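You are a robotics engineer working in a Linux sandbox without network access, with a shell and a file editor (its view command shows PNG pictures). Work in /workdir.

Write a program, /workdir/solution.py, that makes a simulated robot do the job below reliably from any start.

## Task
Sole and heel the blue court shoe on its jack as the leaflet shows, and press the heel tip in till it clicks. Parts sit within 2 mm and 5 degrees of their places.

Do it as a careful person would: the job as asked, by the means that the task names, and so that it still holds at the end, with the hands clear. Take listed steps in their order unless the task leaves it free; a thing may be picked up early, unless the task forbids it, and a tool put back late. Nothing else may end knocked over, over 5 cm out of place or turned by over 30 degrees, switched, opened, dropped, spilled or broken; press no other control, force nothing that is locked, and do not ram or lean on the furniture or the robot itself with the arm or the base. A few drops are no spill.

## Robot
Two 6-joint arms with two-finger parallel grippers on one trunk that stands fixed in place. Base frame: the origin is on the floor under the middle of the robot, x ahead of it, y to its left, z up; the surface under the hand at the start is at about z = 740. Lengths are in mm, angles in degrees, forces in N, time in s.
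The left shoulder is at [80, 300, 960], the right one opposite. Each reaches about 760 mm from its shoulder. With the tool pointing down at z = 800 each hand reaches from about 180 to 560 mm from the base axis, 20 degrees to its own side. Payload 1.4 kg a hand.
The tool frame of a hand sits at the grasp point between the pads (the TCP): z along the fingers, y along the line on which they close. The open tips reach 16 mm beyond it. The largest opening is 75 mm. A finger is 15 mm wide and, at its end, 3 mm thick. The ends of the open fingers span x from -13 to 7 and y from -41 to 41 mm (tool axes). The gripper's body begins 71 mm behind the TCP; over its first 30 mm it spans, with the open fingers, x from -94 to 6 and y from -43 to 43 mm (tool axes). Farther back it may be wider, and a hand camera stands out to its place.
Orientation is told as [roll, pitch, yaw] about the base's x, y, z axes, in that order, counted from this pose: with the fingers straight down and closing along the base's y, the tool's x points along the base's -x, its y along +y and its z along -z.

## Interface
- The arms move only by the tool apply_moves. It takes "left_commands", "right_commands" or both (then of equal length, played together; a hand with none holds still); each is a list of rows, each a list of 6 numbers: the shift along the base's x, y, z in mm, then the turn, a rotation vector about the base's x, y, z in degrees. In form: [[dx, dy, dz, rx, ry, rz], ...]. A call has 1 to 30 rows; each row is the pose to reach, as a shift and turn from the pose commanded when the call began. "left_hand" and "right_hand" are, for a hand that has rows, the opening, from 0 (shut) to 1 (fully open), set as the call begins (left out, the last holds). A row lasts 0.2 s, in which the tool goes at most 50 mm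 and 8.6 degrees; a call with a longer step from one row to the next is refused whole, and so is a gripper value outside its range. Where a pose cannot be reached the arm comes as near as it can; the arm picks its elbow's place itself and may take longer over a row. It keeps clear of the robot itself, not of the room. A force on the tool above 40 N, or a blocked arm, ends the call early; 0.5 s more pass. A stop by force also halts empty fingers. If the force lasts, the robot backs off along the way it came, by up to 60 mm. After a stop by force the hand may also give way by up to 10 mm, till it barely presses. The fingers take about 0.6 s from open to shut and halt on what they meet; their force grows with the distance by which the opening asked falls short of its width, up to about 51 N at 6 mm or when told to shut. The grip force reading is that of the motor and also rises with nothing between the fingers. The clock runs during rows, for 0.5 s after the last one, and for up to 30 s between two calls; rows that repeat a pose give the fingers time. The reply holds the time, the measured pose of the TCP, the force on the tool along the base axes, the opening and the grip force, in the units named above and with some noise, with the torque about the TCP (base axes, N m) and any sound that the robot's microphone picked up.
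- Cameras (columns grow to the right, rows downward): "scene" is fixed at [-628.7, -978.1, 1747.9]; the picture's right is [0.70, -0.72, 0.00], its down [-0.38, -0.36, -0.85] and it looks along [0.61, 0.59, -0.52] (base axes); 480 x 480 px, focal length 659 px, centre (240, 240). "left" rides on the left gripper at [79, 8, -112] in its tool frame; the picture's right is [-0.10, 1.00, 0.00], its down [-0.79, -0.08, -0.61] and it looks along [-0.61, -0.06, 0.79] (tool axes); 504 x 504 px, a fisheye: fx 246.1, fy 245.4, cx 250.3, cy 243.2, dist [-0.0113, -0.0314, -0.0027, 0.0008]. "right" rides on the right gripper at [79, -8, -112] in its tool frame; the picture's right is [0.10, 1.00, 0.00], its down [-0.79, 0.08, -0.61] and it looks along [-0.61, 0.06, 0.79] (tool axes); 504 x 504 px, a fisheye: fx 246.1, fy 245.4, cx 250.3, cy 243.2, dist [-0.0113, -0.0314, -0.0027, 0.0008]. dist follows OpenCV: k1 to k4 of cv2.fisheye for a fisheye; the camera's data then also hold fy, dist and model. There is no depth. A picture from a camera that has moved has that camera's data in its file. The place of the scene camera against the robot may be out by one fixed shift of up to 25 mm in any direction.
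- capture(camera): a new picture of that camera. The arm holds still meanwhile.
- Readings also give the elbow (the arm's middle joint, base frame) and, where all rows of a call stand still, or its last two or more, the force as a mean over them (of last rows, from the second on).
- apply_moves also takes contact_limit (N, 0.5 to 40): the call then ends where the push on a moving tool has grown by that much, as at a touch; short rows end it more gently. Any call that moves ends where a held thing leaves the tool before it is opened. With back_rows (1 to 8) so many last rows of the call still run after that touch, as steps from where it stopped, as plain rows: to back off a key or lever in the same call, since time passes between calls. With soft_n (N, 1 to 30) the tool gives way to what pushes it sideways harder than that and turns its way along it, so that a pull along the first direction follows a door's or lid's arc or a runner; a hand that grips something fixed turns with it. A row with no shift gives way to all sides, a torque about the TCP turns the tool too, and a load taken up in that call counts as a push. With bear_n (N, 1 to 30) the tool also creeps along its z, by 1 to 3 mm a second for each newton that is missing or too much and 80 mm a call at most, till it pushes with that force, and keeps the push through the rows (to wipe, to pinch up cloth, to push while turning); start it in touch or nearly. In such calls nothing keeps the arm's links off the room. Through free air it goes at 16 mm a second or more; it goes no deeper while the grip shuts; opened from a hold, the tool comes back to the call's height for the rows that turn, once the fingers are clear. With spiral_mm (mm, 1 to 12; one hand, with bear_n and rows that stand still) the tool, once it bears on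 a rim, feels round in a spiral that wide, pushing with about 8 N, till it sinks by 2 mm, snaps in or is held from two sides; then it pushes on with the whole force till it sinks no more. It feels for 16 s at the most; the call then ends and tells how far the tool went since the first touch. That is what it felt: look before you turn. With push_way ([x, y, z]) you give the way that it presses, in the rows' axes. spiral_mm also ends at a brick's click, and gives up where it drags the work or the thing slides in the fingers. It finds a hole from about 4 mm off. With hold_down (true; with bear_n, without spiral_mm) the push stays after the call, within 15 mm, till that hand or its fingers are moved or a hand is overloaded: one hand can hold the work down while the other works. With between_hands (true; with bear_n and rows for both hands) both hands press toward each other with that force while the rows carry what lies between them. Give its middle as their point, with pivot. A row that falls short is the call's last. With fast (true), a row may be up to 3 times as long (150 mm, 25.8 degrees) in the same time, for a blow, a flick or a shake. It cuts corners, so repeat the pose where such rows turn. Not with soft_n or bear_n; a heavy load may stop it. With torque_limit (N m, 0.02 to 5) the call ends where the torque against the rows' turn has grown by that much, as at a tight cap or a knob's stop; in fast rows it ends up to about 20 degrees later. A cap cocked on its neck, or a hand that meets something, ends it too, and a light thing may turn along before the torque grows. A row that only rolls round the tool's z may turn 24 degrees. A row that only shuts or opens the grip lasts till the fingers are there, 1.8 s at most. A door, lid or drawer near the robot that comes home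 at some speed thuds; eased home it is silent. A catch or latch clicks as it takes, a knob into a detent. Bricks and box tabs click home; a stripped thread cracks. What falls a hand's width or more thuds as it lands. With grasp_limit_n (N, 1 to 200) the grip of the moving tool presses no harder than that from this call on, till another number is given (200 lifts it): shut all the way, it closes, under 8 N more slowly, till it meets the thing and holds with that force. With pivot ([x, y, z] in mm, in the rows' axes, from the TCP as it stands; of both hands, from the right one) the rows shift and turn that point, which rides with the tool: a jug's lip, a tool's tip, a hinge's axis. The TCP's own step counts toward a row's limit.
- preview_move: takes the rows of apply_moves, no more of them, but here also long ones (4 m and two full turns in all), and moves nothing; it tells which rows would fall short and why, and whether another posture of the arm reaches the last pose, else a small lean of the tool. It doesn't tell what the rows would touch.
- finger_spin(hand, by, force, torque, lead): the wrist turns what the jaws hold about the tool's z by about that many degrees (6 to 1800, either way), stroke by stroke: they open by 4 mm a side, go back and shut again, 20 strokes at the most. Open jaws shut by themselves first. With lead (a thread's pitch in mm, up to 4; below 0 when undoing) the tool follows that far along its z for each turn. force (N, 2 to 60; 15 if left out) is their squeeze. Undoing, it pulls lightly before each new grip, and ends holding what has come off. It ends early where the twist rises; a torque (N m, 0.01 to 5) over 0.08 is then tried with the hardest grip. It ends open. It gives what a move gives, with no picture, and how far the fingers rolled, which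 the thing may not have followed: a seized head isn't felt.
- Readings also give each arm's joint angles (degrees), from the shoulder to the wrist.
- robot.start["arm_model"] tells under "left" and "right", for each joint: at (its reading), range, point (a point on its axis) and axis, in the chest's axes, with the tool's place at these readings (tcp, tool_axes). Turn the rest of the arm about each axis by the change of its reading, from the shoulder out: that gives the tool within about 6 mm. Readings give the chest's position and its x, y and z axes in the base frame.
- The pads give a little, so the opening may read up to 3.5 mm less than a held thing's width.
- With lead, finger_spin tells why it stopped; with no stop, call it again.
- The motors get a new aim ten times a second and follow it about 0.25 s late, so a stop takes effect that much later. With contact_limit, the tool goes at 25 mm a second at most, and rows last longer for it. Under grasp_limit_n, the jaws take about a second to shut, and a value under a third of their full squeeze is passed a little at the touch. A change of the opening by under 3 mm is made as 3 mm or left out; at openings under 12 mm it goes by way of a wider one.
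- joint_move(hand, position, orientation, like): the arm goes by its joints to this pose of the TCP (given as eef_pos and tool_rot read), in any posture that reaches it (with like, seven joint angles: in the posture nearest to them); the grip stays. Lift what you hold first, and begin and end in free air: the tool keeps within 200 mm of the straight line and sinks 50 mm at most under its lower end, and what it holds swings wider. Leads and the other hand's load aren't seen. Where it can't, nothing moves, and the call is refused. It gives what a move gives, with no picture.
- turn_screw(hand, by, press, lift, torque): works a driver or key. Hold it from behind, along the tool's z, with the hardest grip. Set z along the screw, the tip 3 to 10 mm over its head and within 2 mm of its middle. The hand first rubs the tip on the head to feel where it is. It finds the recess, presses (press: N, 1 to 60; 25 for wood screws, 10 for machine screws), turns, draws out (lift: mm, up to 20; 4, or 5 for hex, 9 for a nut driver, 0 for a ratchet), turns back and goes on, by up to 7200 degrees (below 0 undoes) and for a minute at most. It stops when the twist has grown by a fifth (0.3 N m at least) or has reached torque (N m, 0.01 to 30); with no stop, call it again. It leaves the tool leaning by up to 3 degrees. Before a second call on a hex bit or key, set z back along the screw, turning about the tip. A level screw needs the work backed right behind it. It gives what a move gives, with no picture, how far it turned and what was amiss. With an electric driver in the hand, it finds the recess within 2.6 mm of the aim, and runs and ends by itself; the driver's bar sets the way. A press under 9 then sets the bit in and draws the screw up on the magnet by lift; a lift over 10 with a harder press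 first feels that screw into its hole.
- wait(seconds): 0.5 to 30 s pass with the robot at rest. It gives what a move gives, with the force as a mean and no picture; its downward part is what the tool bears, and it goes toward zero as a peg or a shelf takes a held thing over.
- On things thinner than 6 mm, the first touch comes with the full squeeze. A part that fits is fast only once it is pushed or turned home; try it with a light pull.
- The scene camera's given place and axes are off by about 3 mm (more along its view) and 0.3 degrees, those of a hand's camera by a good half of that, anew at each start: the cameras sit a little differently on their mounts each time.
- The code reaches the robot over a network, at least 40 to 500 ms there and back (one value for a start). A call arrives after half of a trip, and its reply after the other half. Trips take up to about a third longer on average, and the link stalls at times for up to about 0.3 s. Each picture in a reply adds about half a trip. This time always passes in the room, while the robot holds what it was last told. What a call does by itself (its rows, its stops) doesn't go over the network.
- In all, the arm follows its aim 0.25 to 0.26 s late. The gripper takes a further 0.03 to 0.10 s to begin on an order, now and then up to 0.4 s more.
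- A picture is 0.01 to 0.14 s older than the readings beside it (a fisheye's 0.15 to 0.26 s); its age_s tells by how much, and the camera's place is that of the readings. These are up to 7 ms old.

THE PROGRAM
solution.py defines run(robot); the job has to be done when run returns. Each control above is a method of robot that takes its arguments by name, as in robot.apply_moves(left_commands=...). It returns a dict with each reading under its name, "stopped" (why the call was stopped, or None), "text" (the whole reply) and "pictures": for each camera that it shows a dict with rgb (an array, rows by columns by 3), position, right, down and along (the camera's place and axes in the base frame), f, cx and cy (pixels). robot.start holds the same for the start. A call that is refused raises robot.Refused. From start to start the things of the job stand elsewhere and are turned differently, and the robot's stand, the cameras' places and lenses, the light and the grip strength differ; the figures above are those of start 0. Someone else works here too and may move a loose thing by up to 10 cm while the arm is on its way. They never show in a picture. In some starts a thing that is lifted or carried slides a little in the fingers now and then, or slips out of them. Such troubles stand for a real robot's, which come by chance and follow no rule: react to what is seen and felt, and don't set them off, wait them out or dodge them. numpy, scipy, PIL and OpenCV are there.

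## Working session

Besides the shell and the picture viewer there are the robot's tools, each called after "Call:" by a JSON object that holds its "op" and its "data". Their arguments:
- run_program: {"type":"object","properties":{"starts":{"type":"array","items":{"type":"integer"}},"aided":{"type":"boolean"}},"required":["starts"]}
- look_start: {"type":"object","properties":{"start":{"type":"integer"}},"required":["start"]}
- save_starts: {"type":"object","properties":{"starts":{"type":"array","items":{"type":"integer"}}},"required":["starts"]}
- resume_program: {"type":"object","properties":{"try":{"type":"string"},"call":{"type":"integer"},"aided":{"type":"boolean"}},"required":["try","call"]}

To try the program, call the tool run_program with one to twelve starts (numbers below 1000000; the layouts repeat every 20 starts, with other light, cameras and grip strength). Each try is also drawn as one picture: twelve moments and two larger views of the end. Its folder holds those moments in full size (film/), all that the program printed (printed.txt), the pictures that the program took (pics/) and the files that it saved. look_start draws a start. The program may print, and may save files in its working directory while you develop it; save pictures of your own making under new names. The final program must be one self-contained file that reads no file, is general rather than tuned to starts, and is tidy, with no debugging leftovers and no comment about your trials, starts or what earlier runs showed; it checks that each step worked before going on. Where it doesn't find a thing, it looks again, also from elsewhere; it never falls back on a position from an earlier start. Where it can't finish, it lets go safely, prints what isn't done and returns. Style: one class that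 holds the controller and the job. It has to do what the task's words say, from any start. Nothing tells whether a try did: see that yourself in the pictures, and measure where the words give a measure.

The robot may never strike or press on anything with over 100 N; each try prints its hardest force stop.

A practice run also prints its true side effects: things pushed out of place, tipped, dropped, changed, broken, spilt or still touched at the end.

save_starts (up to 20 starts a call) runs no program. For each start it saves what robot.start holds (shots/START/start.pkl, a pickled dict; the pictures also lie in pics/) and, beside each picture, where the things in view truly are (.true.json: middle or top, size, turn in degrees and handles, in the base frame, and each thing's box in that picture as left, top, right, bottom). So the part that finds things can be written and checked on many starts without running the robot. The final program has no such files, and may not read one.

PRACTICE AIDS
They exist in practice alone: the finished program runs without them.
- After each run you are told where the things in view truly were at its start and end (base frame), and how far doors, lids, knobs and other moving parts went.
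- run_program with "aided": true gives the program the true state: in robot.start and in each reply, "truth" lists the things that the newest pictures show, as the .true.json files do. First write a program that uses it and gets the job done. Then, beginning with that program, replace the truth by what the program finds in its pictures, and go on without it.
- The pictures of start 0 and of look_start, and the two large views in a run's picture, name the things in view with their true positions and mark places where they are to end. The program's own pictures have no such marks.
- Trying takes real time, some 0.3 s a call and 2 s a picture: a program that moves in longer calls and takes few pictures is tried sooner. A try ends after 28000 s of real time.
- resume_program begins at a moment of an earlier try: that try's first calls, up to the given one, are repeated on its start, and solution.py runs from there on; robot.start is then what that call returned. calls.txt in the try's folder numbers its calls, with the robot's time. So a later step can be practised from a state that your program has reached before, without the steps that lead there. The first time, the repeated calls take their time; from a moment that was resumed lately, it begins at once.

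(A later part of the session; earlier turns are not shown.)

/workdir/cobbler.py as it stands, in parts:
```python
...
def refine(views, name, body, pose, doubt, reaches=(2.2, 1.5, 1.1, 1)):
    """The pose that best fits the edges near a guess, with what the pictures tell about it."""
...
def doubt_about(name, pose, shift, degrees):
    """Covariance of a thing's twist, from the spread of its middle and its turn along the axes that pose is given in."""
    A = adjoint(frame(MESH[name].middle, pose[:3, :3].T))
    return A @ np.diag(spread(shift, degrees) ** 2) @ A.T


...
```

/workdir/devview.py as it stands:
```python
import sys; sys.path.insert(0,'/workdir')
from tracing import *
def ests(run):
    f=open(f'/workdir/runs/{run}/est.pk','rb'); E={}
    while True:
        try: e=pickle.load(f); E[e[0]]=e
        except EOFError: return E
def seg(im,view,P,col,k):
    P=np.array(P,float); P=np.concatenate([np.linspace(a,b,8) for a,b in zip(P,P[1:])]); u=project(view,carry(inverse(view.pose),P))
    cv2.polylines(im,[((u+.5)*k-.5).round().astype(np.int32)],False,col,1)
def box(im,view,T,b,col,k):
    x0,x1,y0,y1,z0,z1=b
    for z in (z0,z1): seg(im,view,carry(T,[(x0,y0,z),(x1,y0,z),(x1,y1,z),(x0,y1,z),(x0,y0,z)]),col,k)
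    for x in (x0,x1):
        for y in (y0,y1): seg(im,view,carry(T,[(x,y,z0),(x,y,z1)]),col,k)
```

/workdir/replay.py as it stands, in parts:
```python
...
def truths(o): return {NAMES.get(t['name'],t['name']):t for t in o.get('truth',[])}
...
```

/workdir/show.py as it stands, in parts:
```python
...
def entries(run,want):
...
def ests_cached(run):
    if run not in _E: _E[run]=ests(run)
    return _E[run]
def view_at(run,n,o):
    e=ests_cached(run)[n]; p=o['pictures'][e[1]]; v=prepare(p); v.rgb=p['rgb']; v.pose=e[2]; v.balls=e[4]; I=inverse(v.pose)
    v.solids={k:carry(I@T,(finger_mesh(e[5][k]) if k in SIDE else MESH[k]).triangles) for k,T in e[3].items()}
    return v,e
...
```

```bash
cd /workdir; cat src/c_vision.py src/e_c_find.py
```

```text
# ---------------------------------------------------------------- fitting shapes to pictures

TINT = {  # weights of log red, green and blue under which a thing stands out from the bench
    'shoe': (.7, .3, -.3), 'shank': (.2, .4, .4), 'cork': (1, .2, -.4), 'sole': (1, .2, -.4), 'tread': (-2, 0, 1.6),
    'heel': (-.8, -.8, 1.5), 'plate': (.8, .6, -.8), 'tip': (-.9, -.3, .2), 'holder': (.4, .4, .2)}
STANCES = {  # pitch angles at which a part can lie
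    'shank': (0, -22, 165), 'cork': (0, 180), 'sole': (0, -12, 166), 'tread': (0, 180), 'heel': (0, 180, -105),
    'plate': (0,), 'tip': (0, -34, 180)}


def prepare(picture):
    rgb = picture['rgb'].astype(np.float32)
    mixed = cv2.GaussianBlur(rgb @ np.float32([(.35, .5, .15), (.7, -.6, -.1), (-.25, -.45, .7)]).T, (0, 0), .7)
    return Record(focal=np.array([picture['f'], picture['fy']]), centre=np.array([picture['cx'], picture['cy']]) + .5,
                  bend=np.r_[np.flip(picture['dist']), 1], tones={0: np.log(rgb + 20)}, pose=None, solids={}, balls=None,
                  burnt=cv2.erode(np.float32(rgb.min(2) > 243), np.ones((5, 5))),
                  slopes=[cv2.Scharr(mixed, -1, *way, scale=1 / 32) for way in ((1, 0), (0, 1))])


def project(view, points):
    r = np.hypot(points[..., 0], points[..., 1]) + 1e-9
    angle = np.arctan2(r, points[..., 2])
    radius = angle * np.polyval(view.bend, np.minimum(angle, 1.3) ** 2)
    return points[..., :2] * (radius / r)[..., None] * view.focal + view.centre


def sample(image, pixels):
    u = pixels.astype(np.float32)
    return cv2.remap(image, u[..., 0], u[..., 1], cv2.INTER_LINEAR, borderMode=cv2.BORDER_REPLICATE)


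def in_picture(view, pixels):
    """Which pixels lie in the lens's circle and are not covered by the gripper's body."""
    u, v = np.moveaxis(pixels - view.centre, -1, 0)
    return (np.hypot(u, v) < 236) & ((v < 52) | (np.abs(u) > 175))


def behind(points, triangles, slack=1.2):
    """Which points (camera frame) lie behind one of the triangles."""
    a, b, c = triangles.astype(np.float32).swapaxes(0, 1)
    volume = (np.cross(a, b) * c).sum(1)
    u, v, w = (points.astype(np.float32) @ (np.cross(p, q) * np.sign(volume)[:, None]).T for p, q in ((a, b), (b, c), (c, a)))
    nearer = (1 - slack / np.linalg.norm(points, axis=1)).astype(np.float32)[:, None]
    return ((u > 0) & (v > 0) & (w > 0) & ((u + v + w) * nearer > np.abs(volume))).any(1)


def covered(view, points, name=None):
    """Which points (camera frame) are hidden by the other things or by the other arm."""
    ray, far = unit(points), np.linalg.norm(points, axis=1)
    if not len(points):
        return far > 0
    along = np.minimum(ray @ view.balls[:, :3].T, far[:, None])
    hidden = (((ray[:, None] * along[..., None] - view.balls[:, :3]) ** 2).sum(2) < view.balls[:, 3] ** 2).any(1)
    for other, triangles in view.solids.items():
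        corners = unit(triangles.reshape(-1, 3))
        middle = unit(corners.mean(0))
        near = ~hidden & (ray @ middle > (corners @ middle).min())
        if other != name and near.any():
            hidden[near] = behind(points[near], triangles)
    return hidden


def outline(view, name, shape_, pose):
    """The edge points of a thing that a picture should show: pixels, outward normals, weights and slopes by the twist."""
    T = inverse(view.pose) @ pose
    R, points = T[:3, :3], carry(T, shape_.points)
    facing = (shape_.normals * (inverse(T)[:3, 3] - shape_.points)).sum(2) > 0
    border = facing[0] != facing[1]
    i = np.flatnonzero((border | (shape_.sharp & facing.all(0))) & (points[:, 2] > 20))
    i = i[in_picture(view, project(view, points[i]))]
    i = i[~behind(points[i], carry(T, shape_.triangles))]
    exposed = ~covered(view, points[i], name)
    i, share = i[exposed], exposed.sum() / max(1, len(i))
    pixels = project(view, points[i])
    slope = np.stack([project(view, points[i] + .01 * axis) - pixels for axis in R.T], 2) / .01
    along, outward = ((slope @ way[i, :, None])[..., 0] for way in (shape_.along, shape_.outward))
    normals = unit(along)[:, ::-1] * [1, -1]
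    normals *= np.where((normals * outward).sum(1) < 0, -1, 1)[:, None]
    clear = border[i] | (shape_.kind[i] == MARK)
    weight = shape_.weight[i] * np.minimum(1, np.linalg.norm(along, axis=1) * shape_.length[i] / 2.2) * np.where(clear, 1, .5)
    return Record(index=i, share=share, pixels=pixels, normals=normals, weight=weight, clear=clear, bold=clear & (shape_.kind[i] != PLAIN),
                  slope=np.concatenate([slope, -slope @ skew(shape_.points[i])], 2))


def match(view, edge, reach):
    """For each edge point the way to the picture's edge along its normal, how distinct that is and its polarity.

    Where the picture shows only a faint edge, neighbouring points are averaged."""
    n, t = edge.normals, edge.normals[:, ::-1] * [1, -1]
    s = np.arange(-np.ceil(2.5 * reach + 1), np.ceil(2.5 * reach + 1) + .1, .5)
    line = edge.pixels[:, None] + s[:, None] * n[:, None]
    gx, gy = (sum(sample(g, line + k * t[:, None]) for k in (-.8, .8)) / 2 for g in view.slopes)
    across, aside = (gx * way[:, 0, None, None] + gy * way[:, 1, None, None] for way in (n, t))
    gap, shift = (way @ edge.pixels.T - (way * edge.pixels).sum(1)[:, None] for way in (n, t))
    apart, alike = np.abs(gap) > .35 + .3 * np.abs(shift), n @ n.T
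    faint = np.clip(2 - np.linalg.norm(across, axis=2).max(1) / 3, 0, 1)[:, None]
    neighbours = ~apart & (np.abs(shift) < 8) & (alike > .8)
    blend = faint * neighbours / neighbours.sum(1, keepdims=True) + (1 - faint) * np.eye(len(n))
    across, aside = np.tensordot(blend, across, 1), np.tensordot(blend, aside, 1)
    strength = np.linalg.norm(across, axis=2)
    before, peak, after = strength[:, :-2], strength[:, 1:-1], strength[:, 2:]
    is_peak = (peak >= before) & (peak > after)
    place = s[1:-1] + is_peak * .25 * (before - after) / np.minimum(before - 2 * peak + after, -1e-6)
    merit = np.maximum(peak - .8 * np.linalg.norm(aside, axis=2)[:, 1:-1], 0) ** 2 * is_peak
    merit = merit / (merit + 4 / (1 + 4 * faint)) * np.sqrt(peak / (strength.max(1, keepdims=True) + 1e-6))
    twin = apart & (np.abs(shift) < 2) & (np.abs(alike) > .85)
    low, high = np.where(twin & (gap < 0), gap, -99).max(1), np.where(twin & (gap > 0), gap, 99).min(1)
    if reach < 1.6:
        merit *= (place > low[:, None] / 2) & (place < high[:, None] / 2)
    best = np.arange(len(n)), (merit * np.exp(-.5 * (place / reach) ** 2)).argmax(1)
    return Record(way=place[best], merit=merit[best], alone=np.clip((np.minimum(-low, high) - .5) / 2.5, .1, 1),
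                  polarity=np.tanh(across[:, 1:-1, 0][best] / 15))


def evidence(view, name, body, pose, reach):
    """What the edges of one picture within this reach tell about a thing's twist, and how well they fit."""
    edge = outline(view, name, body, pose)
    if len(edge.index) < 8:
        return Record(curvature=np.zeros((6, 6)), pull=np.zeros(6), quality=0, points=0, share=0)
    found = match(view, edge, reach)
    weight = edge.weight * found.merit * found.alone / (1 + (found.way / (.7 * reach)) ** 2) ** 2 / .8 ** 2
    A = np.c_[(edge.normals[:, None] @ edge.slope)[:, 0], found.polarity, edge.clear]
    H, g = A.T @ (A * weight[:, None]), A.T @ (weight * found.way)
    glare = H[:6, 6:] @ np.linalg.inv(H[6:, 6:] + np.diag([1 / .3 ** 2, 1 / .15 ** 2]))
    hits = np.minimum(1, found.merit / .6) * np.exp(-(found.way / 1.2) ** 2)
    counted = edge.weight * edge.clear * (1 - sample(view.burnt, edge.pixels[None])[0])
    return Record(curvature=H[:6, :6] - glare @ H[6:, :6], pull=g[:6] - glare @ g[6:],
                  quality=counted @ hits / (counted.sum() + 1), points=counted.sum(), share=edge.share)


def refine(views, name, body, pose, doubt, reaches=(2.2, 1.5, 1.1, 1)):
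    """The pose that best fits the edges near a guess, with what the pictures tell about it."""
    moved = np.zeros(6)
    for reach in reaches:
        fits = [evidence(view, name, body, pose, reach) for view in views]
        curvature, pull = sum(fit.curvature for fit in fits), sum(fit.pull for fit in fits)
        step = np.linalg.solve(np.eye(6) + doubt @ curvature, doubt @ pull - moved)
        pose, moved = pose @ screw(step), moved + step
    return Record(**{**vars(fits[0]), 'pose': pose, 'curvature': curvature, 'pull': pull - curvature @ step})


def blurred(view, width):
    level = int(width / .75)
    if level not in view.tones:
        view.tones[level] = cv2.GaussianBlur(view.tones[0], (0, 0), level * .4)
    return view.tones[level]


def standing_out(name, step):
    return .6 * np.tanh(step @ np.float32(TINT[name]) / .4) + .4 * np.tanh(np.sqrt((step * step) @ np.float32([1, 1, 1])) / .5)


def contrast(view, name, pose, twists, width):
    """How well a thing stands out by its tint, for each of many small twists of its pose."""
    edge = outline(view, name, MESH[name], pose)
    i = np.flatnonzero(edge.bold)
    if len(i) < 6:
        return np.zeros(len(twists))
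    i = i[::len(i) // 70 + 1]
    points, out = MESH[name].points[edge.index[i]], edge.normals[i] * width
    pixels = project(view, carry(inverse(view.pose) @ pose, points + twists[:, None, :3] - points @ skew(twists[:, 3:])))
    score = standing_out(name, sample(blurred(view, width), pixels - out) - sample(blurred(view, width), pixels + out))
    return score @ edge.weight[i] / (edge.weight[i].sum() + 3)


def blur_of(view, name, pose, doubt):
    """By how many pixels a thing's edges may be off."""
    edge = outline(view, name, MESH[name], pose)
    A = (edge.normals[:, None] @ edge.slope)[:, 0]
    return np.sqrt(((A @ doubt) * A).sum() / max(1, len(A)))


def close_in(view, name, pose, doubt, random):
    """Narrow a vague pose down by trying many poses, till its edges are within reach."""
    for _ in range(6):
        blur = blur_of(view, name, pose, doubt)
        if blur < 1.5:
            break
        draws = random.normal(size=(1000, 6))
        twists = draws @ np.linalg.cholesky(doubt + np.diag(spread(.01, .01) ** 2)).T
        score = contrast(view, name, pose, twists, np.clip(blur / 1.8, 1.5, 9)) - .004 * (draws ** 2).sum(1)
        best = twists[np.argsort(-score)[:25]]
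        pose, doubt = pose @ screw(best[:8].mean(0)), np.cov(best.T) + .08 * doubt
    return pose


def search(view, name, pose, doubt, random, tries=3):
    """The best fit of a thing within the doubt about its pose."""
    fits = [refine([view], name, MESH[name], pose, doubt)]
    if blur_of(view, name, pose, doubt) > 1.2:
        while len(fits) <= tries and not any(fit.quality > .82 for fit in fits):
            start = close_in(view, name, pose, doubt, random)
            fits.append(refine([view], name, MESH[name], start, doubt, (3, 2.2, 1.5, 1.1, 1)))
    return max(fits, key=lambda fit: fit.quality * fit.points / (fit.points + 5))


def doubt_about(name, pose, shift, degrees):
    """Covariance of a thing's twist, from the spread of its middle and its turn along the axes that pose is given in."""
    A = adjoint(frame(MESH[name].middle, pose[:3, :3].T))
    return A @ np.diag(spread(shift, degrees) ** 2) @ A.T


def weigh(views, name, pose):
    """Follow one guess through several pictures: the pose that they agree on, and how well it fits them."""
    size, slack = size_of(name), doubt_about(name, pose, 1, .4)
    doubt = doubt_about(name, pose, 3, 300 / size + 1)
    joint = refine(views, name, MESH[name], pose, doubt, (5, 4, 3, 3, 2.2, 2.2, 1.5))
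    doubt = np.linalg.inv(np.linalg.inv(doubt) + joint.curvature / 4) + slack
    fits = [refine([view], name, MESH[name], joint.pose, doubt, (2, 1.2, 1)) for view in views]
    points = np.array([fit.points for fit in fits])
    scores = np.array([min(1, fit.share + .2) * (.7 * fit.quality + .3 * contrast(view, name, fit.pose, np.zeros((1, 6)), 2)[0])
                       for fit, view in zip(fits, views)])
    return Record(pose=joint.pose, doubt=doubt, score=points @ scores / (points.sum() + 4), points=points.sum(), views=views)


def blobs(views, name, grid, free):
    """Points of a level grid (3 mm apart) where a patch of the thing's tint and size shows, the clearest first."""
    size, scores, count = np.ptp(MESH[name].points[:, 1]) / 3, [], .5
    for view in views:
        points = carry(inverse(view.pose), grid)
        pixels = project(view, points)
        shown = free & in_picture(view, pixels)
        shown[shown] = ~covered(view, points[shown], name)
        share = cv2.GaussianBlur(shown * 1., (0, 0), size / 4)
        tone = cv2.GaussianBlur(sample(view.tones[0] @ np.float32(TINT[name]), pixels) * shown, (0, 0), size / 4) / (share + 1e-3)
        around, weights = (np.array([ndimage.shift(a, step, order=0) for step in circle(0, 0, 1.1 * size)]) for a in (tone, share))
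        scores.append((np.tanh((tone - around) / .4) * weights).sum(0) / (weights.sum(0) + 1) * share * shown)
        count = count + shown
    score = sum(scores) / count
    peaks = (score > .03) & (score >= cv2.dilate(score, np.ones((int(size) | 1,) * 2)))
    order = np.argsort(-score[peaks])[:8]
    sharpness = [s[peaks].clip(0, .3) / np.linalg.norm(grid[peaks] - v.pose[:3, 3], axis=1) ** 2 for s, v in zip(scores, views)]
    return [(grid[peaks][k], [views[j] for j in np.argsort([-s[k] for s in sharpness])]) for k in order]


def silhouette(views, name, poses, width):
    """How well a thing's outline stands out in several pictures, over a width in mm, for each of many poses."""
    body, sums = MESH[name], np.zeros((2, len(poses)))
    i = np.flatnonzero((body.kind != PLAIN) & (body.weight > .5))
    i = i[::len(i) // 75 + 1]
    for view in views:
        T = inverse(view.pose) @ poses
        eye = inverse(T)[:, :3, 3]
        first, second = (eye @ n[i].T > (n[i] * body.points[i]).sum(1) for n in body.normals)
        k, j = np.nonzero((first != second) | (first & (body.kind[i] == MARK)))
        ray = eye[k] - body.points[i[j]]
        out = np.cross(body.along[i[j]], unit(ray))
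        weight = np.linalg.norm(out, axis=1)
        out *= (width * np.sign((out * body.outward[i[j]]).sum(1)) / (weight + 1e-6))[:, None]
        pixels = project(view, np.einsum('kab,skb->ska', T[k, :3, :3], np.array([-ray - out, out - ray])))
        weight *= in_picture(view, pixels[0])
        u, v = np.moveaxis(pixels.clip(0, len(view.tones[0]) - 1) + .5, -1, 0).astype(int)
        inner, outer = blurred(view, width * view.focal[0] / np.linalg.norm(T[0, :3, 3]))[v, u]
        sums += [np.bincount(k, w, len(poses)) for w in (weight * standing_out(name, inner - outer), weight)]
    return sums[0] / (sums[1] + 4 * len(views))


def trial_turns(name, square, random, count=4000):
    """Turns that a thing may have: about square to the robot, or else any in which it can lie or lean."""
    if square:
        return turn(Z, random.normal(size=count // 2) * 10)
    shaken = random.normal(size=(count, 3)) * np.where(np.arange(count) % 2, 4, 90 if name in ('heel', 'tip') else 12)[:, None]
    return (turn(Z, random.uniform(0, 360, count)) @ turn(Y, random.choice(STANCES[name], count))
            @ frame(axes=Rotation.from_rotvec(shaken * DEG).as_matrix()))


def stance_turns(name, pose):
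    """Rotation vectors, in a part's frame, that would bring it to each of the stances in which it can lie."""
    up = turn(Y, STANCES.get(name, (0,)))[:, 2, :3]
    return unit(np.cross(up, pose[2, :3])) * np.arccos(np.clip(up @ pose[2, :3], -1, 1))[:, None]


def variants(name, pose, kind, random):
    """Other poses to try about a part's middle: shaken a little, laid in a stance, or turned so that it looks much the same."""
    if kind == 'shaken':
        turns = [screw(spread(.7, 250 / size_of(name)) * random.normal(size=6)) for _ in range(4)]
    elif kind == 'laid':
        turns = [screw(np.r_[0, 0, 0, way]) for way in stance_turns(name, pose) if np.linalg.norm(way) < 40 * DEG]
    else:
        turns = [turn(Z, a) @ turn(X, b) for b in (0, 180)[:len(STANCES[name])] for a in range(0, 360, 90 if name in PARTS[4:] else 180)][1:]
    return [pose @ frame(core_of(name)) @ T @ frame(-core_of(name)) for T in turns]


def anneal(views, name, spot, poses, random):
    """Breed poses of a thing round this spot, from these turns, till they match the pictures. Gives the distinct best."""
    size, middle = np.ptp(MESH[name].points, axis=0), MESH[name].middle
    poses = frame(spot + random.normal(size=(len(poses), 3)) * [3, 3, 5]) @ poses
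    poses = poses @ frame(random.normal(size=(len(poses), 3)) * size * [.13, .13, 0])
    for width in size[0] ** .5 * np.geomspace(.85, .14, 13):
        score = silhouette(views, name, poses @ frame(-middle), width)
        order = np.argsort(-score)[:400]
        turns = poses[order, :3, :3].reshape(-1, 9)
        rank = np.tril(turns @ turns.T > 1 + 2 * np.cos(30 * DEG), -1).sum(1)
        best = order[np.argsort(.006 * rank - score[order])[:60]]
        found = [(score[k], poses[k] @ frame(-middle)) for k in order[rank == 0]]
        steps = random.normal(size=(12, len(best), 6)) * (width * .3 + .4) * np.linspace(0, 1.5, 12)[:, None, None] ** .5
        poses = (poses[best] @ frame(steps[..., :3], Rotation.from_rotvec(steps[..., 3:].reshape(-1, 3) * 2.5 / size[0])
                                     .as_matrix().reshape(12, -1, 3, 3))).reshape(-1, 4, 4)
    return found

    # ------------------------------------------------------------ finding things

    def find_shoe(self):
        target = middle = np.array([450, 20, 865.])
        for hand, way in [('left', (.25, -.15, -1)), ('right', (.25, .15, -1)), ('left', (.5, -.5, -1)), ('right', (.5, .5, -1))] * 2:
            fit = self.view(hand, target, way, 290) and self.detect(self.views[-1:], 'shoe', middle, (190, 230), True)
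            if fit and fit.score > .5:
                target = carry(fit.pose, MESH['shoe'].middle)
                fit = search(self.views[-1], 'shoe', fit.pose, doubt_about('shoe', fit.pose, 2, 2), self.random)
                if fit.quality > .7 and fit.points > 190:
                    break
            self.park(hand)
        else:
            raise RuntimeError('the shoe is not to be seen')
        level = frame([*fit.pose[:2, 3], SEAT_HEIGHT]) @ turn(Z, heading(fit.pose))
        self.put('shoe', level, doubt_about('shoe', level, [30, 30, .01], [.01, .01, 5]))
        self.trust_fit(self.views[-1], hand, 'shoe', fit, doubt_about('shoe', np.eye(4), .5, .3))
        del self.fixtures['anything']
        floor = TABLE - SEAT_HEIGHT
        for name, T in (('bench', frame([-90, 0, floor])), ('leaflet', frame([31, 0, floor]) @ turn(Y, 31)),
                        ('rest', frame([-90, 190, -35])), ('board', frame([-90, -170, -60]))):
            self.fixtures[name] = self.pose('shoe') @ T
        return hand

    def accept(self, name, fit):
        self.put(name, fit.pose, fit.doubt + doubt_about(name, fit.pose, 1, .7))

    def rest_level(self, name):
        """Where a thing is seen to lie level at the height of a known support, take that as exact."""
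        T, middle = self.pose(name), MESH[name].middle
        for height in SUPPORTS[name]:
            if tilt(T) < 4 and abs(carry(T, middle)[2] - middle[2] - height) < 3:
                level = turn(Z, heading(T))
                level[:3, 3] = [*(carry(T, middle) - carry(level, middle))[:2], height]
                self.expect(name, level, [99, 99, .4], [.2, .2, 99])
                if height == SUPPORTS[name][0]:
                    self.homes.setdefault(name, self.pose(name))
                return

    def survey_side(self, hand):
        """Find the things on one side of the shoe."""
        s, homes = SIDE[hand], {name: home for name, home in HOMES.items() if home[0][1] * SIDE[hand] > 0}
        middle, self.views = np.mean([home[0] for home in homes.values()], 0), []
        for shift, way in (((0, 0, 0), (.2, 0, -1)), ((-40, 0, 0), (.5, .4 * s, -1)), ((30, 0, 0), (.4, -.5 * s, -1)),
                           ((-30, 30 * s, 0), (0, -.2 * s, -1))):
            self.view(hand, carry(self.pose('shoe'), middle + shift), way, 210)
            for name, (place, reach, square) in homes.items():
                if name not in self.poses and len(self.views) > (0 if square else 2):
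                    fit = self.detect(self.views, name, carry(self.pose('shoe'), place), reach, square)
                    if fit and fit.score > .58:
                        self.accept(name, fit)
        for name in homes:
            if name in self.poses:
                self.rest_level(name)

    def survey(self):
        """Find the shoe and the parts; seeing them from several sides also calibrates both arms."""
        for hand in SIDE:
            self.observe_fingers(prepare(self.robot.start['pictures'][hand]), hand)
        first = self.find_shoe()
        for hand in (first, OTHER[first]):
            for way, distance in (((.2, -.3 * SIDE[hand], -1), 250), ((.3, -SIDE[hand], -1), 200), ((1, -.2 * SIDE[hand], -1), 210)):
                self.view(hand, carry(self.pose('shoe'), [MESH['shoe'].middle[0], 0, 20]), way, distance)
            self.survey_side(hand)
            self.park(hand)
        self.place_stands()

    def place_stands(self):
        for stand, offsets in STANDS.items():
            places = [np.r_[carry(T, MESH[name].middle + offsets[name])[:2], heading(T)] for name, T in self.homes.items() if name in offsets]
            x, y, angle = np.median(places, 0) if places else (*self.fixtures[stand][:2, 3], 0)
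            self.fixtures[stand] = frame([x, y, TABLE + 8]) @ turn(Z, angle)

    def look_round(self, place, ways, distance, obstacle, pose):
        """Take pictures of a place with the nearer hand, keeping clear of what may stand there."""
        hand = 'left' if place[1] > .7 * self.pose('shoe')[1, 3] else 'right'
        self.fixtures[obstacle] = pose
        try:
            self.park(OTHER[hand])
            return hand if sum(self.view(hand, place, way * np.array([1, SIDE[hand], 1]), distance) for way in ways) else None
        finally:
            del self.fixtures[obstacle]

    def recognise(self, name, guess, views):
        """The fit of a part near this guess, tried again while it is doubtful; None if it stays poor."""
        spot = carry(guess, MESH[name].middle)
        for _ in range(4):
            fit = self.identify(name, [(spot, views)], hints=[guess])
            guess = fit.pose
            if not .33 < fit.score < .6:
                break
        return fit if fit.score > .5 else None

    def confirm(self, name, guess):
        """Look closely from several sides where a part is thought to be. Tells whether it is there."""
        middle = carry(guess, MESH[name].middle)
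        hand = self.look_round(middle, ((.1, 0, -1), (0, -.9, -1), (.9, 0, -1)), 110 + size_of(name) / 2.2, name, guess)
        fit = hand and self.recognise(name, guess, self.views[::-1][:4])
        if not fit:
            return False
        self.accept(name, fit)
        self.look(hand, name)
        self.rest_level(name)
        return True

    def find(self, name):
        """Look for a part where it last was, then round there, then all over the bench. Tells whether it was found."""
        shoe, guess, self.views = self.pose('shoe'), self.poses.pop(name, None), []
        last = carry(shoe, HOMES[name][0]) if guess is None else carry(guess, MESH[name].middle)
        if guess is not None and self.distance(carry(guess, MESH[name].points), BOXES).min() < 12 and self.confirm(name, guess):
            return True
        tiles = carry(shoe, list(product((-170, -20), (-330, -190, -60, 60, 190, 330), (0,))))
        places = [np.r_[p[:2], TABLE + 13] for p in sorted([last, *tiles], key=lambda p: np.linalg.norm((p - last)[:2]))]
        for ways in (((.2, 0, -1), (.5, .5, -1), (.3, -.5, -1)), ((-.2, .2, -1), (.9, 0, -1), (0, -.9, -1))):
            blanks = []
            for place in places:
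                self.views = []
                self.look_round(place, ways, 220, 'anything', frame([shoe[0, 3] - 90, shoe[1, 3], TABLE + 30]))
                for views in [self.views] * 2 * bool(self.views):
                    fit = self.detect(views, name, place, (125, 125), blanks=blanks)
                    if not fit or fit.score < .4:
                        break
                    if self.confirm(name, fit.pose):
                        return True
                    blanks.append(carry(fit.pose, MESH[name].middle))
        return False

    def find_in_hand(self, name):
        """See afresh how a part sits in the fingers."""
        hand, self.views = self.holder_of[name], []
        for way in ((.2, SIDE[hand], -.3), (.7, SIDE[hand], -1)):
            self.view(OTHER[hand], self.middle(name), way, 130 + size_of(name) / 3)
        self.look(hand)
        fit = self.recognise(name, self.pose(name), self.views)
        if fit:
            self.accept(name, fit)
            self.hand_over(name, hand)
        self.inspect(name)
```

```bash
cd /workdir; cat /tmp/q4.py show.py mkconf.py; python3 /tmp/q4.py tip 330 021_start76:346,348,350,351,353,363,365,368,378,390,391,400
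```

```text
import sys; sys.path.insert(0,'/tmp'); sys.path.insert(0,'/workdir')
from cv import *
name=sys.argv[1]; size=int(sys.argv[2]); ims=[]
for a in sys.argv[3:]:
    run,ns=a.split(':'); ns=[int(x) for x in ns.split(',')]; O=entries(run,ns)
    for n in ns:
        v,e=view_at(run,n,O[n]); f=refine([v],name,MESH[name],e[3][name],doubt_about(name,e[3][name],.7,1)); print(run,n,'q %.2f pts %d share %.2f'%(f.quality,f.points,f.share))
        z=max(1,round(390/size)); ims.append(np.hstack([cv2.resize(tile(v,name,f.pose,size,z,d),(390,390)) for d in (0,1)]))
ims+=[0*ims[0]]*(len(ims)%2)
cv2.imwrite('/workdir/v/a.png',np.vstack([np.hstack(ims[i:i+2]) for i in range(0,len(ims),2)])[...,::-1])
"""dev only: python3 show.py RUN n,n,.. names [size] -> v/a.png overlays of the estimates"""
import sys; sys.path.insert(0,'/workdir')
from devview import *
def entries(run,want):
    fh=open(f'/workdir/runs/{run}/log.pk','rb'); i=0; out={}; first=min(ests_cached(run))
    while True:
        try: e=pickle.load(fh)
        except EOFError: return out
        if i==0 and os.path.exists(f'/workdir/runs/{run}/first.txt'): i=int(open(f'/workdir/runs/{run}/first.txt').read())
        if i in want: out[i]=unpack(e[2])
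        if i>=max(want): return out
        i+=1
_E={}
def ests_cached(run):
    if run not in _E: _E[run]=ests(run)
    return _E[run]
def view_at(run,n,o):
    e=ests_cached(run)[n]; p=o['pictures'][e[1]]; v=prepare(p); v.rgb=p['rgb']; v.pose=e[2]; v.balls=e[4]; I=inverse(v.pose)
    v.solids={k:carry(I@T,(finger_mesh(e[5][k]) if k in SIDE else MESH[k]).triangles) for k,T in e[3].items()}
    return v,e
if __name__=='__main__':
    run=sys.argv[1]; ns=[int(x) for x in sys.argv[2].split(',')]; names=sys.argv[3].split(','); size=int(sys.argv[4]) if len(sys.argv)>4 else None
    O=entries(run,ns); ims=[]
    for n in ns:
        v,e=view_at(run,n,O[n])
        ims.append(overlay(v,v.rgb,[(k,finger_mesh(e[5][k]) if k in SIDE else MESH[k],e[3][k]) for k in names if k in e[3]],size,n=380 if len(ns)>6 else 480,g=.6))
    mont(ims,'v/a.png',4 if len(ns)>6 else 3,1,['%d%s'%(n,ests_cached(run)[n][1][0]) for n in ns])
"""dev only: collect the confirm events of runs -> v/conf.pk"""
import sys,re; sys.path.insert(0,'/workdir')
from show import *
def loadstate(run,n):
    c=Cobbler.__new__(Cobbler); c.__dict__.update(pickle.load(open(f'/workdir/runs/{run}/state{n}.pk','rb'))); return c
def events(run):
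    L=open(f'/workdir/runs/{run}/trace.txt').read().split('\n'); out=[]; kind=None; looks=[]
    for l in L:
        w=l.split()
        if len(w)<2: continue
        if w[1] in('CONFIRM','FIND_IN_HAND'): kind=w[1]; looks=[]
        elif w[1]=='FIND': kind='DETECT'; looks=[]
        elif w[1]=='look': looks.append(int(w[0]))
        elif w[1]=='identify' and kind and w[3]!='None':
            m=re.search(r'score (\S+)/\d+ at \[([^]]*)\]',l); out.append((kind,w[2],looks[-3:],float(m.group(1)),np.array(m.group(2).split(),float))); kind='DETECT'; looks=[]
        elif w[1]=='ADVANCE': kind=None
    return out
if __name__=='__main__':
    R=[]
    for run in sys.argv[2:]:
        E=[e for e in events(run) if e[0]=='CONFIRM' and e[2]]
        seen=[]; keep=[]
        for e in E:
            if sum(e[1]==s[1] and np.linalg.norm(e[4]-s[4])<8 for s in seen)<3: keep.append(e)
            seen.append(e)
        if not keep: continue
        O=entries(run,[n for e in keep for n in e[2]]); states=sorted(int(x[5:-3]) for x in os.listdir(f'/workdir/runs/{run}') if x.startswith('state'))
        for kind,name,looks,score,spot in keep:
            c=loadstate(run,max(s for s in states if s<=looks[0])); old=c.poses.pop(name,None); c.holder_of={}
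            V=[view_at(run,n,O[n])[0] for n in looks[::-1]]
            fit=c.identify(name,[(spot,V)],hints=[old] if old is not None and np.linalg.norm(carry(old,core_of(name))-spot)<15 else [])
            t=[truths(O[n]).get(name) for n in looks]; t=[x for x in t if x]
            good=bool(t) and np.linalg.norm((np.array(t[0]['centre'])-carry(fit.pose,MESH[name].middle))[:2])<20
            R.append(dict(run=run,name=name,looks=looks,good=good,pose=fit.pose,score=fit.score,tilt=t[0].get('tilt') if t else None,views=[(O[n]['pictures'][ests_cached(run)[n][1]],v.pose,v.balls,v.solids) for n,v in zip(looks[::-1],V)]))
            print(run,name,looks,good,'%.2f was %.2f'%(fit.score,score),'t%.0f/%s'%(tilt(fit.pose),R[-1]['tilt']),flush=True)
    pickle.dump(R,open(f'/workdir/v/conf{sys.argv[1]}.pk','wb'))Traceback (most recent call last):
  File "/tmp/q4.py", line 7, in <module>
    v,e=view_at(run,n,O[n]); f=refine([v],name,MESH[name],e[3][name],doubt_about(name,e[3][name],.7,1)); print(run,n,'q %.2f pts %d share %.2f'%(f.quality,f.points,f.share))
                                                          ~~~~^^^^^^
KeyError: 'tip'
```

```bash
cd /workdir; python3 /tmp/q4.py tip 110 021_start76:351,353,363,365,368,378,390,391; grep -n "tip" src/b_b_shapes.py; cat /tmp/cv.py
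```

```text
021_start76 351 q 0.72 pts 122 share 1.00
021_start76 353 q 0.78 pts 104 share 1.00
021_start76 363 q 0.53 pts 89 share 0.85
021_start76 365 q 0.52 pts 52 share 0.97
021_start76 368 q 0.59 pts 54 share 0.93
021_start76 378 q 0.74 pts 59 share 0.89
021_start76 390 q 0.65 pts 64 share 0.86
021_start76 391 q 0.69 pts 43 share 0.49
2:         'plate': (38.3, 41.3), 'tip': (41.8, 49.7)}  # under and upper side; the first four lie on the arch
98:    if name == 'tip':
104:        z = FACES['tip'][0]
128:    """The middle of a thing, the tip's pin not counted."""
129:    return np.r_[MESH[name].middle[:2], np.mean(FACES[name])] if name == 'tip' else MESH[name].middle
import sys; sys.path.insert(0,'/workdir')
from show import *
R=pickle.load(open('/workdir/v/confa.pk','rb'))+pickle.load(open('/workdir/v/confb.pk','rb'))
def views(e):
    V=[]
    for p,pose,balls,solids in e['views']:
        v=prepare(p); v.pose,v.balls,v.solids=pose,balls,solids; v.rgb=p['rgb']; V.append(v)
    return V
def tile(v,name,pose,size=90,z=3,draw=True,gain=True):
    c=project(v,carry(inverse(v.pose)@pose,MESH[name].middle)); x0,y0=(c-size/2).astype(int)
    M=np.float32([[z,0,-x0*z+(z-1)/2],[0,z,-y0*z+(z-1)/2]]); im=cv2.warpAffine(v.rgb,M,(size*z,size*z),flags=cv2.INTER_CUBIC)
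    if gain: im=(255*(im/255.)**.6).clip(0,255).astype(np.uint8)
    if draw:
        e=outline(v,name,MESH[name],pose)
        if len(e.index)>7:
            f=match(v,e,1); h=np.minimum(1,f.merit/.6)*np.exp(-(f.way/1.2)**2)
            for p,k,cl in zip(e.pixels,h,e.clear):
                if cl: cv2.circle(im,tuple(((p-[x0,y0])*z+(z-1)/2).astype(int)),1,(int(255*(1-k)),int(255*k),0),-1)
    return im
if __name__=='__main__':
    rows=[]
    for a in sys.argv[1:]:
        r,n=a.split(':'); e=[e for e in R if e['run'].endswith(r) and e['looks'][0]==int(n)][0]; V=views(e)
        F=[refine([v],e['name'],MESH[e['name']],e['pose'],doubt_about(e['name'],e['pose'],1,.4),(2,1.2,1)) for v in V]
        print(a,e['good'],[('%.2f'%f.quality,int(f.points),'%.2f'%contrast(v,e['name'],f.pose,np.zeros((1,6)),2)[0],'%.2f'%f.share) for f,v in zip(F,V)])
        rows.append(np.hstack([tile(v,e['name'],f.pose,draw=d) for v,f in zip(V,F) for d in (0,1)]))
    cv2.imwrite('/workdir/v/a.png',np.vstack(rows)[...,::-1])
```

View /workdir/v/a.png

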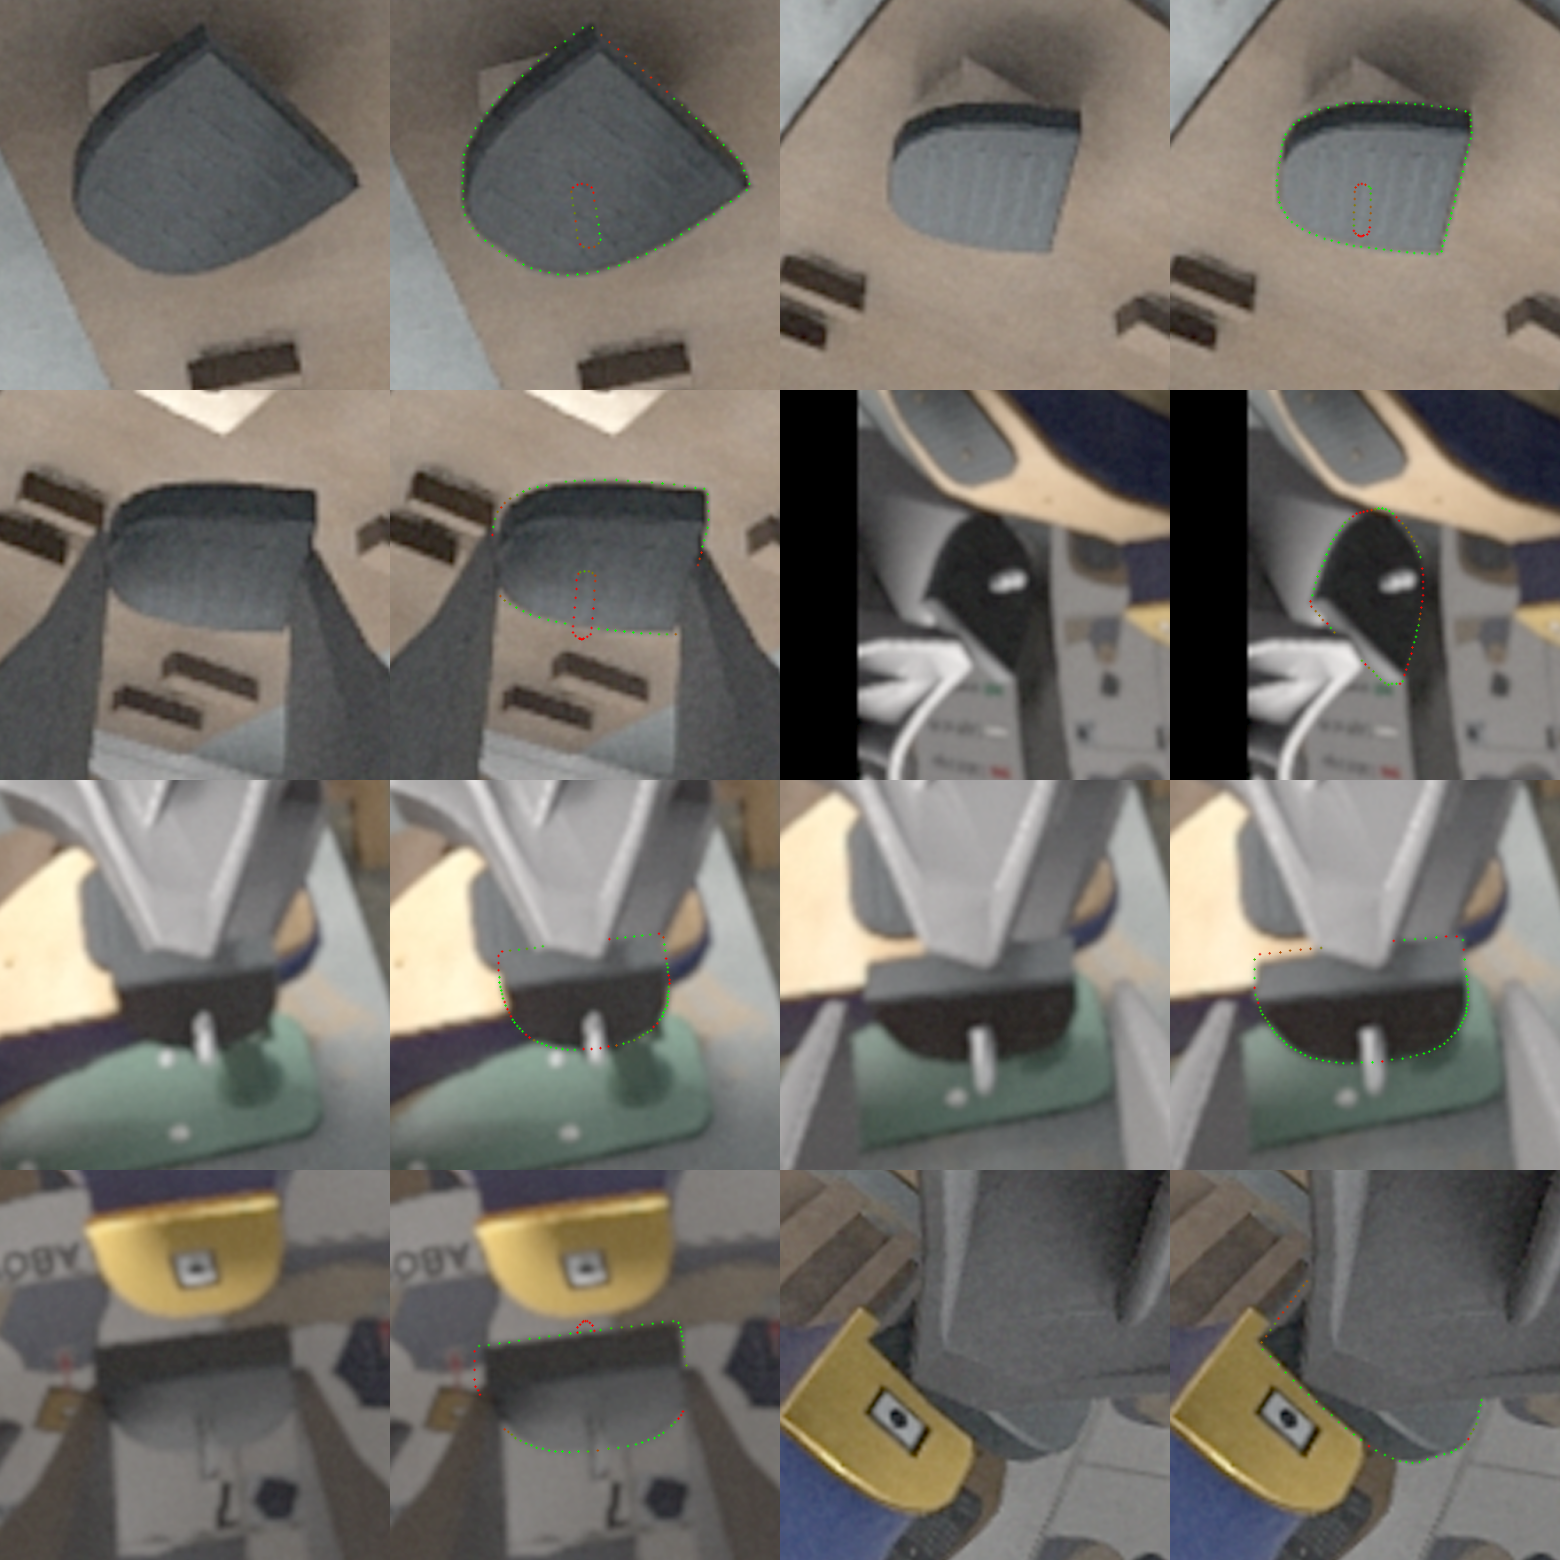

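```bash
cd /workdir; sed -n 1,12p src/b_b_shapes.py; sed -n 90,136p src/b_b_shapes.py; grep -n TIP_PIN src/b_a_tables.py; cat devview.py replay.py | head -70; du -sh runs; df -h /workdir | tail -1
```

```text
FACES = {'shank': (0, 2.5), 'cork': (0, 2.5), 'sole': (2.5, 6.5), 'tread': (6.5, 10), 'heel': (6.5, 38.3),
         'plate': (38.3, 41.3), 'tip': (41.8, 49.7)}  # under and upper side; the first four lie on the arch
PARTS = list(FACES)
PLAIN, BOLD, MARK = range(3)
FINGER = np.array([  # z, near x, far x, then y of the four corners beyond half the opening
    (-58, 7.2, -67.9, 3.2, 25.7, 20, 4.2), (-11.4, 6, -29.6, .7, 7.6, 7, .8), (15.3, 6.2, -5.4, 0, 2.7, 2.6, -.1)])


def arch(x):
    return np.interp(x, ARCH[:2], [ARCH[2], 0.])


    if name in flat:
        (border, cuts), arched, sides = flat[name], name != 'plate', 1 if name == 'sole' else .3
        rings = [ring(border, z, arched) for z in FACES[name]]
        faces = [marking(corners, 1 - sides, side) for corners, side in zip(rings, (-1, 1))]
        return mesh([solid(rings, (sides, sides))] + faces + holes(name, cuts, arched))
    if name == 'heel':
        rings = [ring(dee(*section), z) for section, z in zip(HEEL, np.linspace(*FACES[name], len(HEEL)))]
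        return mesh([solid(rings, [1] * len(rings))] + holes(name, [slot], False))
    if name == 'tip':
        (radius, length, point), (z, top) = TIP_PIN, FACES[name]
        pin = [ring(circle(0, 0, r), z - depth) for r, depth in ((.6, length), (radius, length - point), (radius, 0))]
        rings = [ring(dee(*HEEL[-1], inset), h) for inset, h in ((0, z), (0, top - TIP_BEVEL), (TIP_BEVEL, top))]
        return mesh([solid(rings, (1, 1, 1)), solid(pin, (1, 2, 2), PLAIN)])
    if name == 'holder':
        z = FACES['tip'][0]
        return mesh([solid([ring(rectangle(*HOLDER[:2]), h) for h in (z - HOLDER[2], z)], (.3, 1)),
                     marking(ring(circle(0, 0, HOLDER[3]), z)[::-1], 2)])
    a, b, top_a, top_b, chamfer, top, bore = POST
    post = [ring(rectangle(a, b), 0.), ring(rectangle(a, b), chamfer), ring(rectangle(top_a, top_b), top)]
    pins = [solid([ring(circle(x, y, r), z) for r, z in ((PIN[0], arch(x)), (PIN[0], end - PIN[2]), (PIN[1], end))],
                  (.3, 1, 1), PLAIN) for x, y, end in PINS]
    rim = solid([ring(UPPER, z, True) for z in (RIM[0] - 2, RIM[0])], (0, .5), PLAIN)[0]
    last = solid([ring(UPPER, z, True) for z in (-50, 0)], (0, 0))[1]
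    return mesh(pins + [solid(post, (.3, 1, 1), PLAIN), marking(ring(circle(0, 0, bore), top)[::-1], 1.5),
                        marking(ring(INSOLE, 0, True)), (rim, last)])


def finger_rings(opening, side):
    z, near, far, *y = FINGER.T
    rings = np.stack([np.c_[x, side * (w + opening / 2), z] for x, w in zip((near, near, far, far), y)], 1)
    return rings if side > 0 else rings[:, ::-1]


def finger_mesh(opening):
    return mesh([solid(finger_rings(opening, side), (1, 1, 1)) for side in (1, -1)])


def core_of(name):
    """The middle of a thing, the tip's pin not counted."""
    return np.r_[MESH[name].middle[:2], np.mean(FACES[name])] if name == 'tip' else MESH[name].middle


def size_of(name):
    return np.ptp(MESH[name].points[:, 0])


MESH = {name: shape(name) for name in PARTS + ['shoe', 'holder']}
19:TIP_PIN = np.array([1.54, 12, 1])  # radius, length, length of the point
import sys; sys.path.insert(0,'/workdir')
from tracing import *
def ests(run):
    f=open(f'/workdir/runs/{run}/est.pk','rb'); E={}
    while True:
        try: e=pickle.load(f); E[e[0]]=e
        except EOFError: return E
def seg(im,view,P,col,k):
    P=np.array(P,float); P=np.concatenate([np.linspace(a,b,8) for a,b in zip(P,P[1:])]); u=project(view,carry(inverse(view.pose),P))
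    cv2.polylines(im,[((u+.5)*k-.5).round().astype(np.int32)],False,col,1)
def box(im,view,T,b,col,k):
    x0,x1,y0,y1,z0,z1=b
    for z in (z0,z1): seg(im,view,carry(T,[(x0,y0,z),(x1,y0,z),(x1,y1,z),(x0,y1,z),(x0,y0,z)]),col,k)
    for x in (x0,x1):
        for y in (y0,y1): seg(im,view,carry(T,[(x,y,z0),(x,y,z1)]),col,k)
"""dev only: feed a log to the estimator"""
from harness import *
from cobbler import *
import cobbler as cb
from mont import mont
NAMES={'steel shank':'shank','leather sole':'sole','cork filler':'cork','rubber tread':'tread','block heel':'heel','heel plate':'plate','heel tip':'tip','unsoled court shoe':'shoe'}
def truths(o): return {NAMES.get(t['name'],t['name']):t for t in o.get('truth',[])}
def steps(L,c):
    """yields (i,hand,picture,truth,tag) for captures, keeps c's readings and aims"""
    for i,(n,k,o,t) in enumerate(L):
        if n=='apply_moves':
            for h in SIDE:
                if h+'_commands' in k:
                    r=np.array(k[h+'_commands'][-1]); T=arm_chain(h,c.aim[h])[0]
                    c.aim[h]=arm_joints(h,frame(T[:3,3]+r[:3],Rotation.from_rotvec(r[3:],degrees=True).as_matrix()@T[:3,:3]))
        if 'left_eef_pos' in o and n!='start': c.note(o)
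        if n in('capture','start'):
            for h,p in o['pictures'].items():
                if h!='scene': yield i,h,p,truths(o),t
def overlay(view,rgb,items,size=None,n=400,g=.7):
    """items: (name,mesh,pose); crop round the first one; upright"""
    E=[outline(view,*it) for it in items]; u=E[0].pixels if len(E[0].pixels) else np.array([[250,150.]])
    m=(u.min(0)+u.max(0))/2; s=size or max(np.ptp(u,axis=0).max()*1.25,60); k=n/s
    A=np.array([[-k,0,n/2+k*m[0]],[0,-k,n/2+k*m[1]]]); im=cv2.warpAffine((255*(rgb/255.)**g).astype(np.uint8),A,(n,n),flags=cv2.INTER_CUBIC)
    for e,col in zip(E,[(255,0,0),(0,255,0),(0,255,255),(255,0,255),(255,255,0)]*3):
        for x,y in (e.pixels@A[:,:2].T+A[:,2]+.5).astype(int):
            if 0<=x<n and 0<=y<n: im[y,x:x+1+(k>3)]=col
    return im
8.8G	runs
/dev/vda        252G   12G   71G  14% /
```

```bash
cd /workdir; cat > /tmp/pin0.py <<'EOF'
import sys; sys.path.insert(0,'/workdir')
from mkconf import *
out=[]
for run in sys.argv[2:]:
    E=ests_cached(run); ns=[n for n,e in E.items() if 'tip' in e[3] and np.linalg.norm(e[3]['tip'][:3,3]-e[2][:3,3])<330]
    ns=[n for n in ns if E[n][9]=='tip'][::2][:40]+[n for n in ns if E[n][9]!='tip'][:4]
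    if not ns: continue
    O=entries(run,ns)
    for n in ns:
        t=truths(O[n]).get('tip')
        if not t: continue
        v,e=view_at(run,n,O[n]); T=e[3]['tip']
        f=refine([v],'tip',MESH['tip'],T,doubt_about('tip',T,.5,1))
        if f.quality<.5 or f.points<15: continue
        p=O[n]['pictures'][e[1]]
        out.append(dict(run=run,n=n,pose=T,tt=t.get('tilt',0),views=[(p,v.pose,v.balls,v.solids)]))
    print(run,len(out),flush=True)
pickle.dump(out,open(f'/workdir/v/pin{sys.argv[1]}.pk','wb'))
EOF
export OMP_NUM_THREADS=1; (time python3 /tmp/pin0.py a $(ls runs | grep 021_) ) > /tmp/pa.txt 2>&1 & (time python3 /tmp/pin0.py b $(ls runs | grep -E "019_|018_start4") ) > /tmp/pb.txt 2>&1; wait; tail -5 /tmp/pa.txt /tmp/pb.txt
```

```text
tail: option used in invalid context -- 5
```

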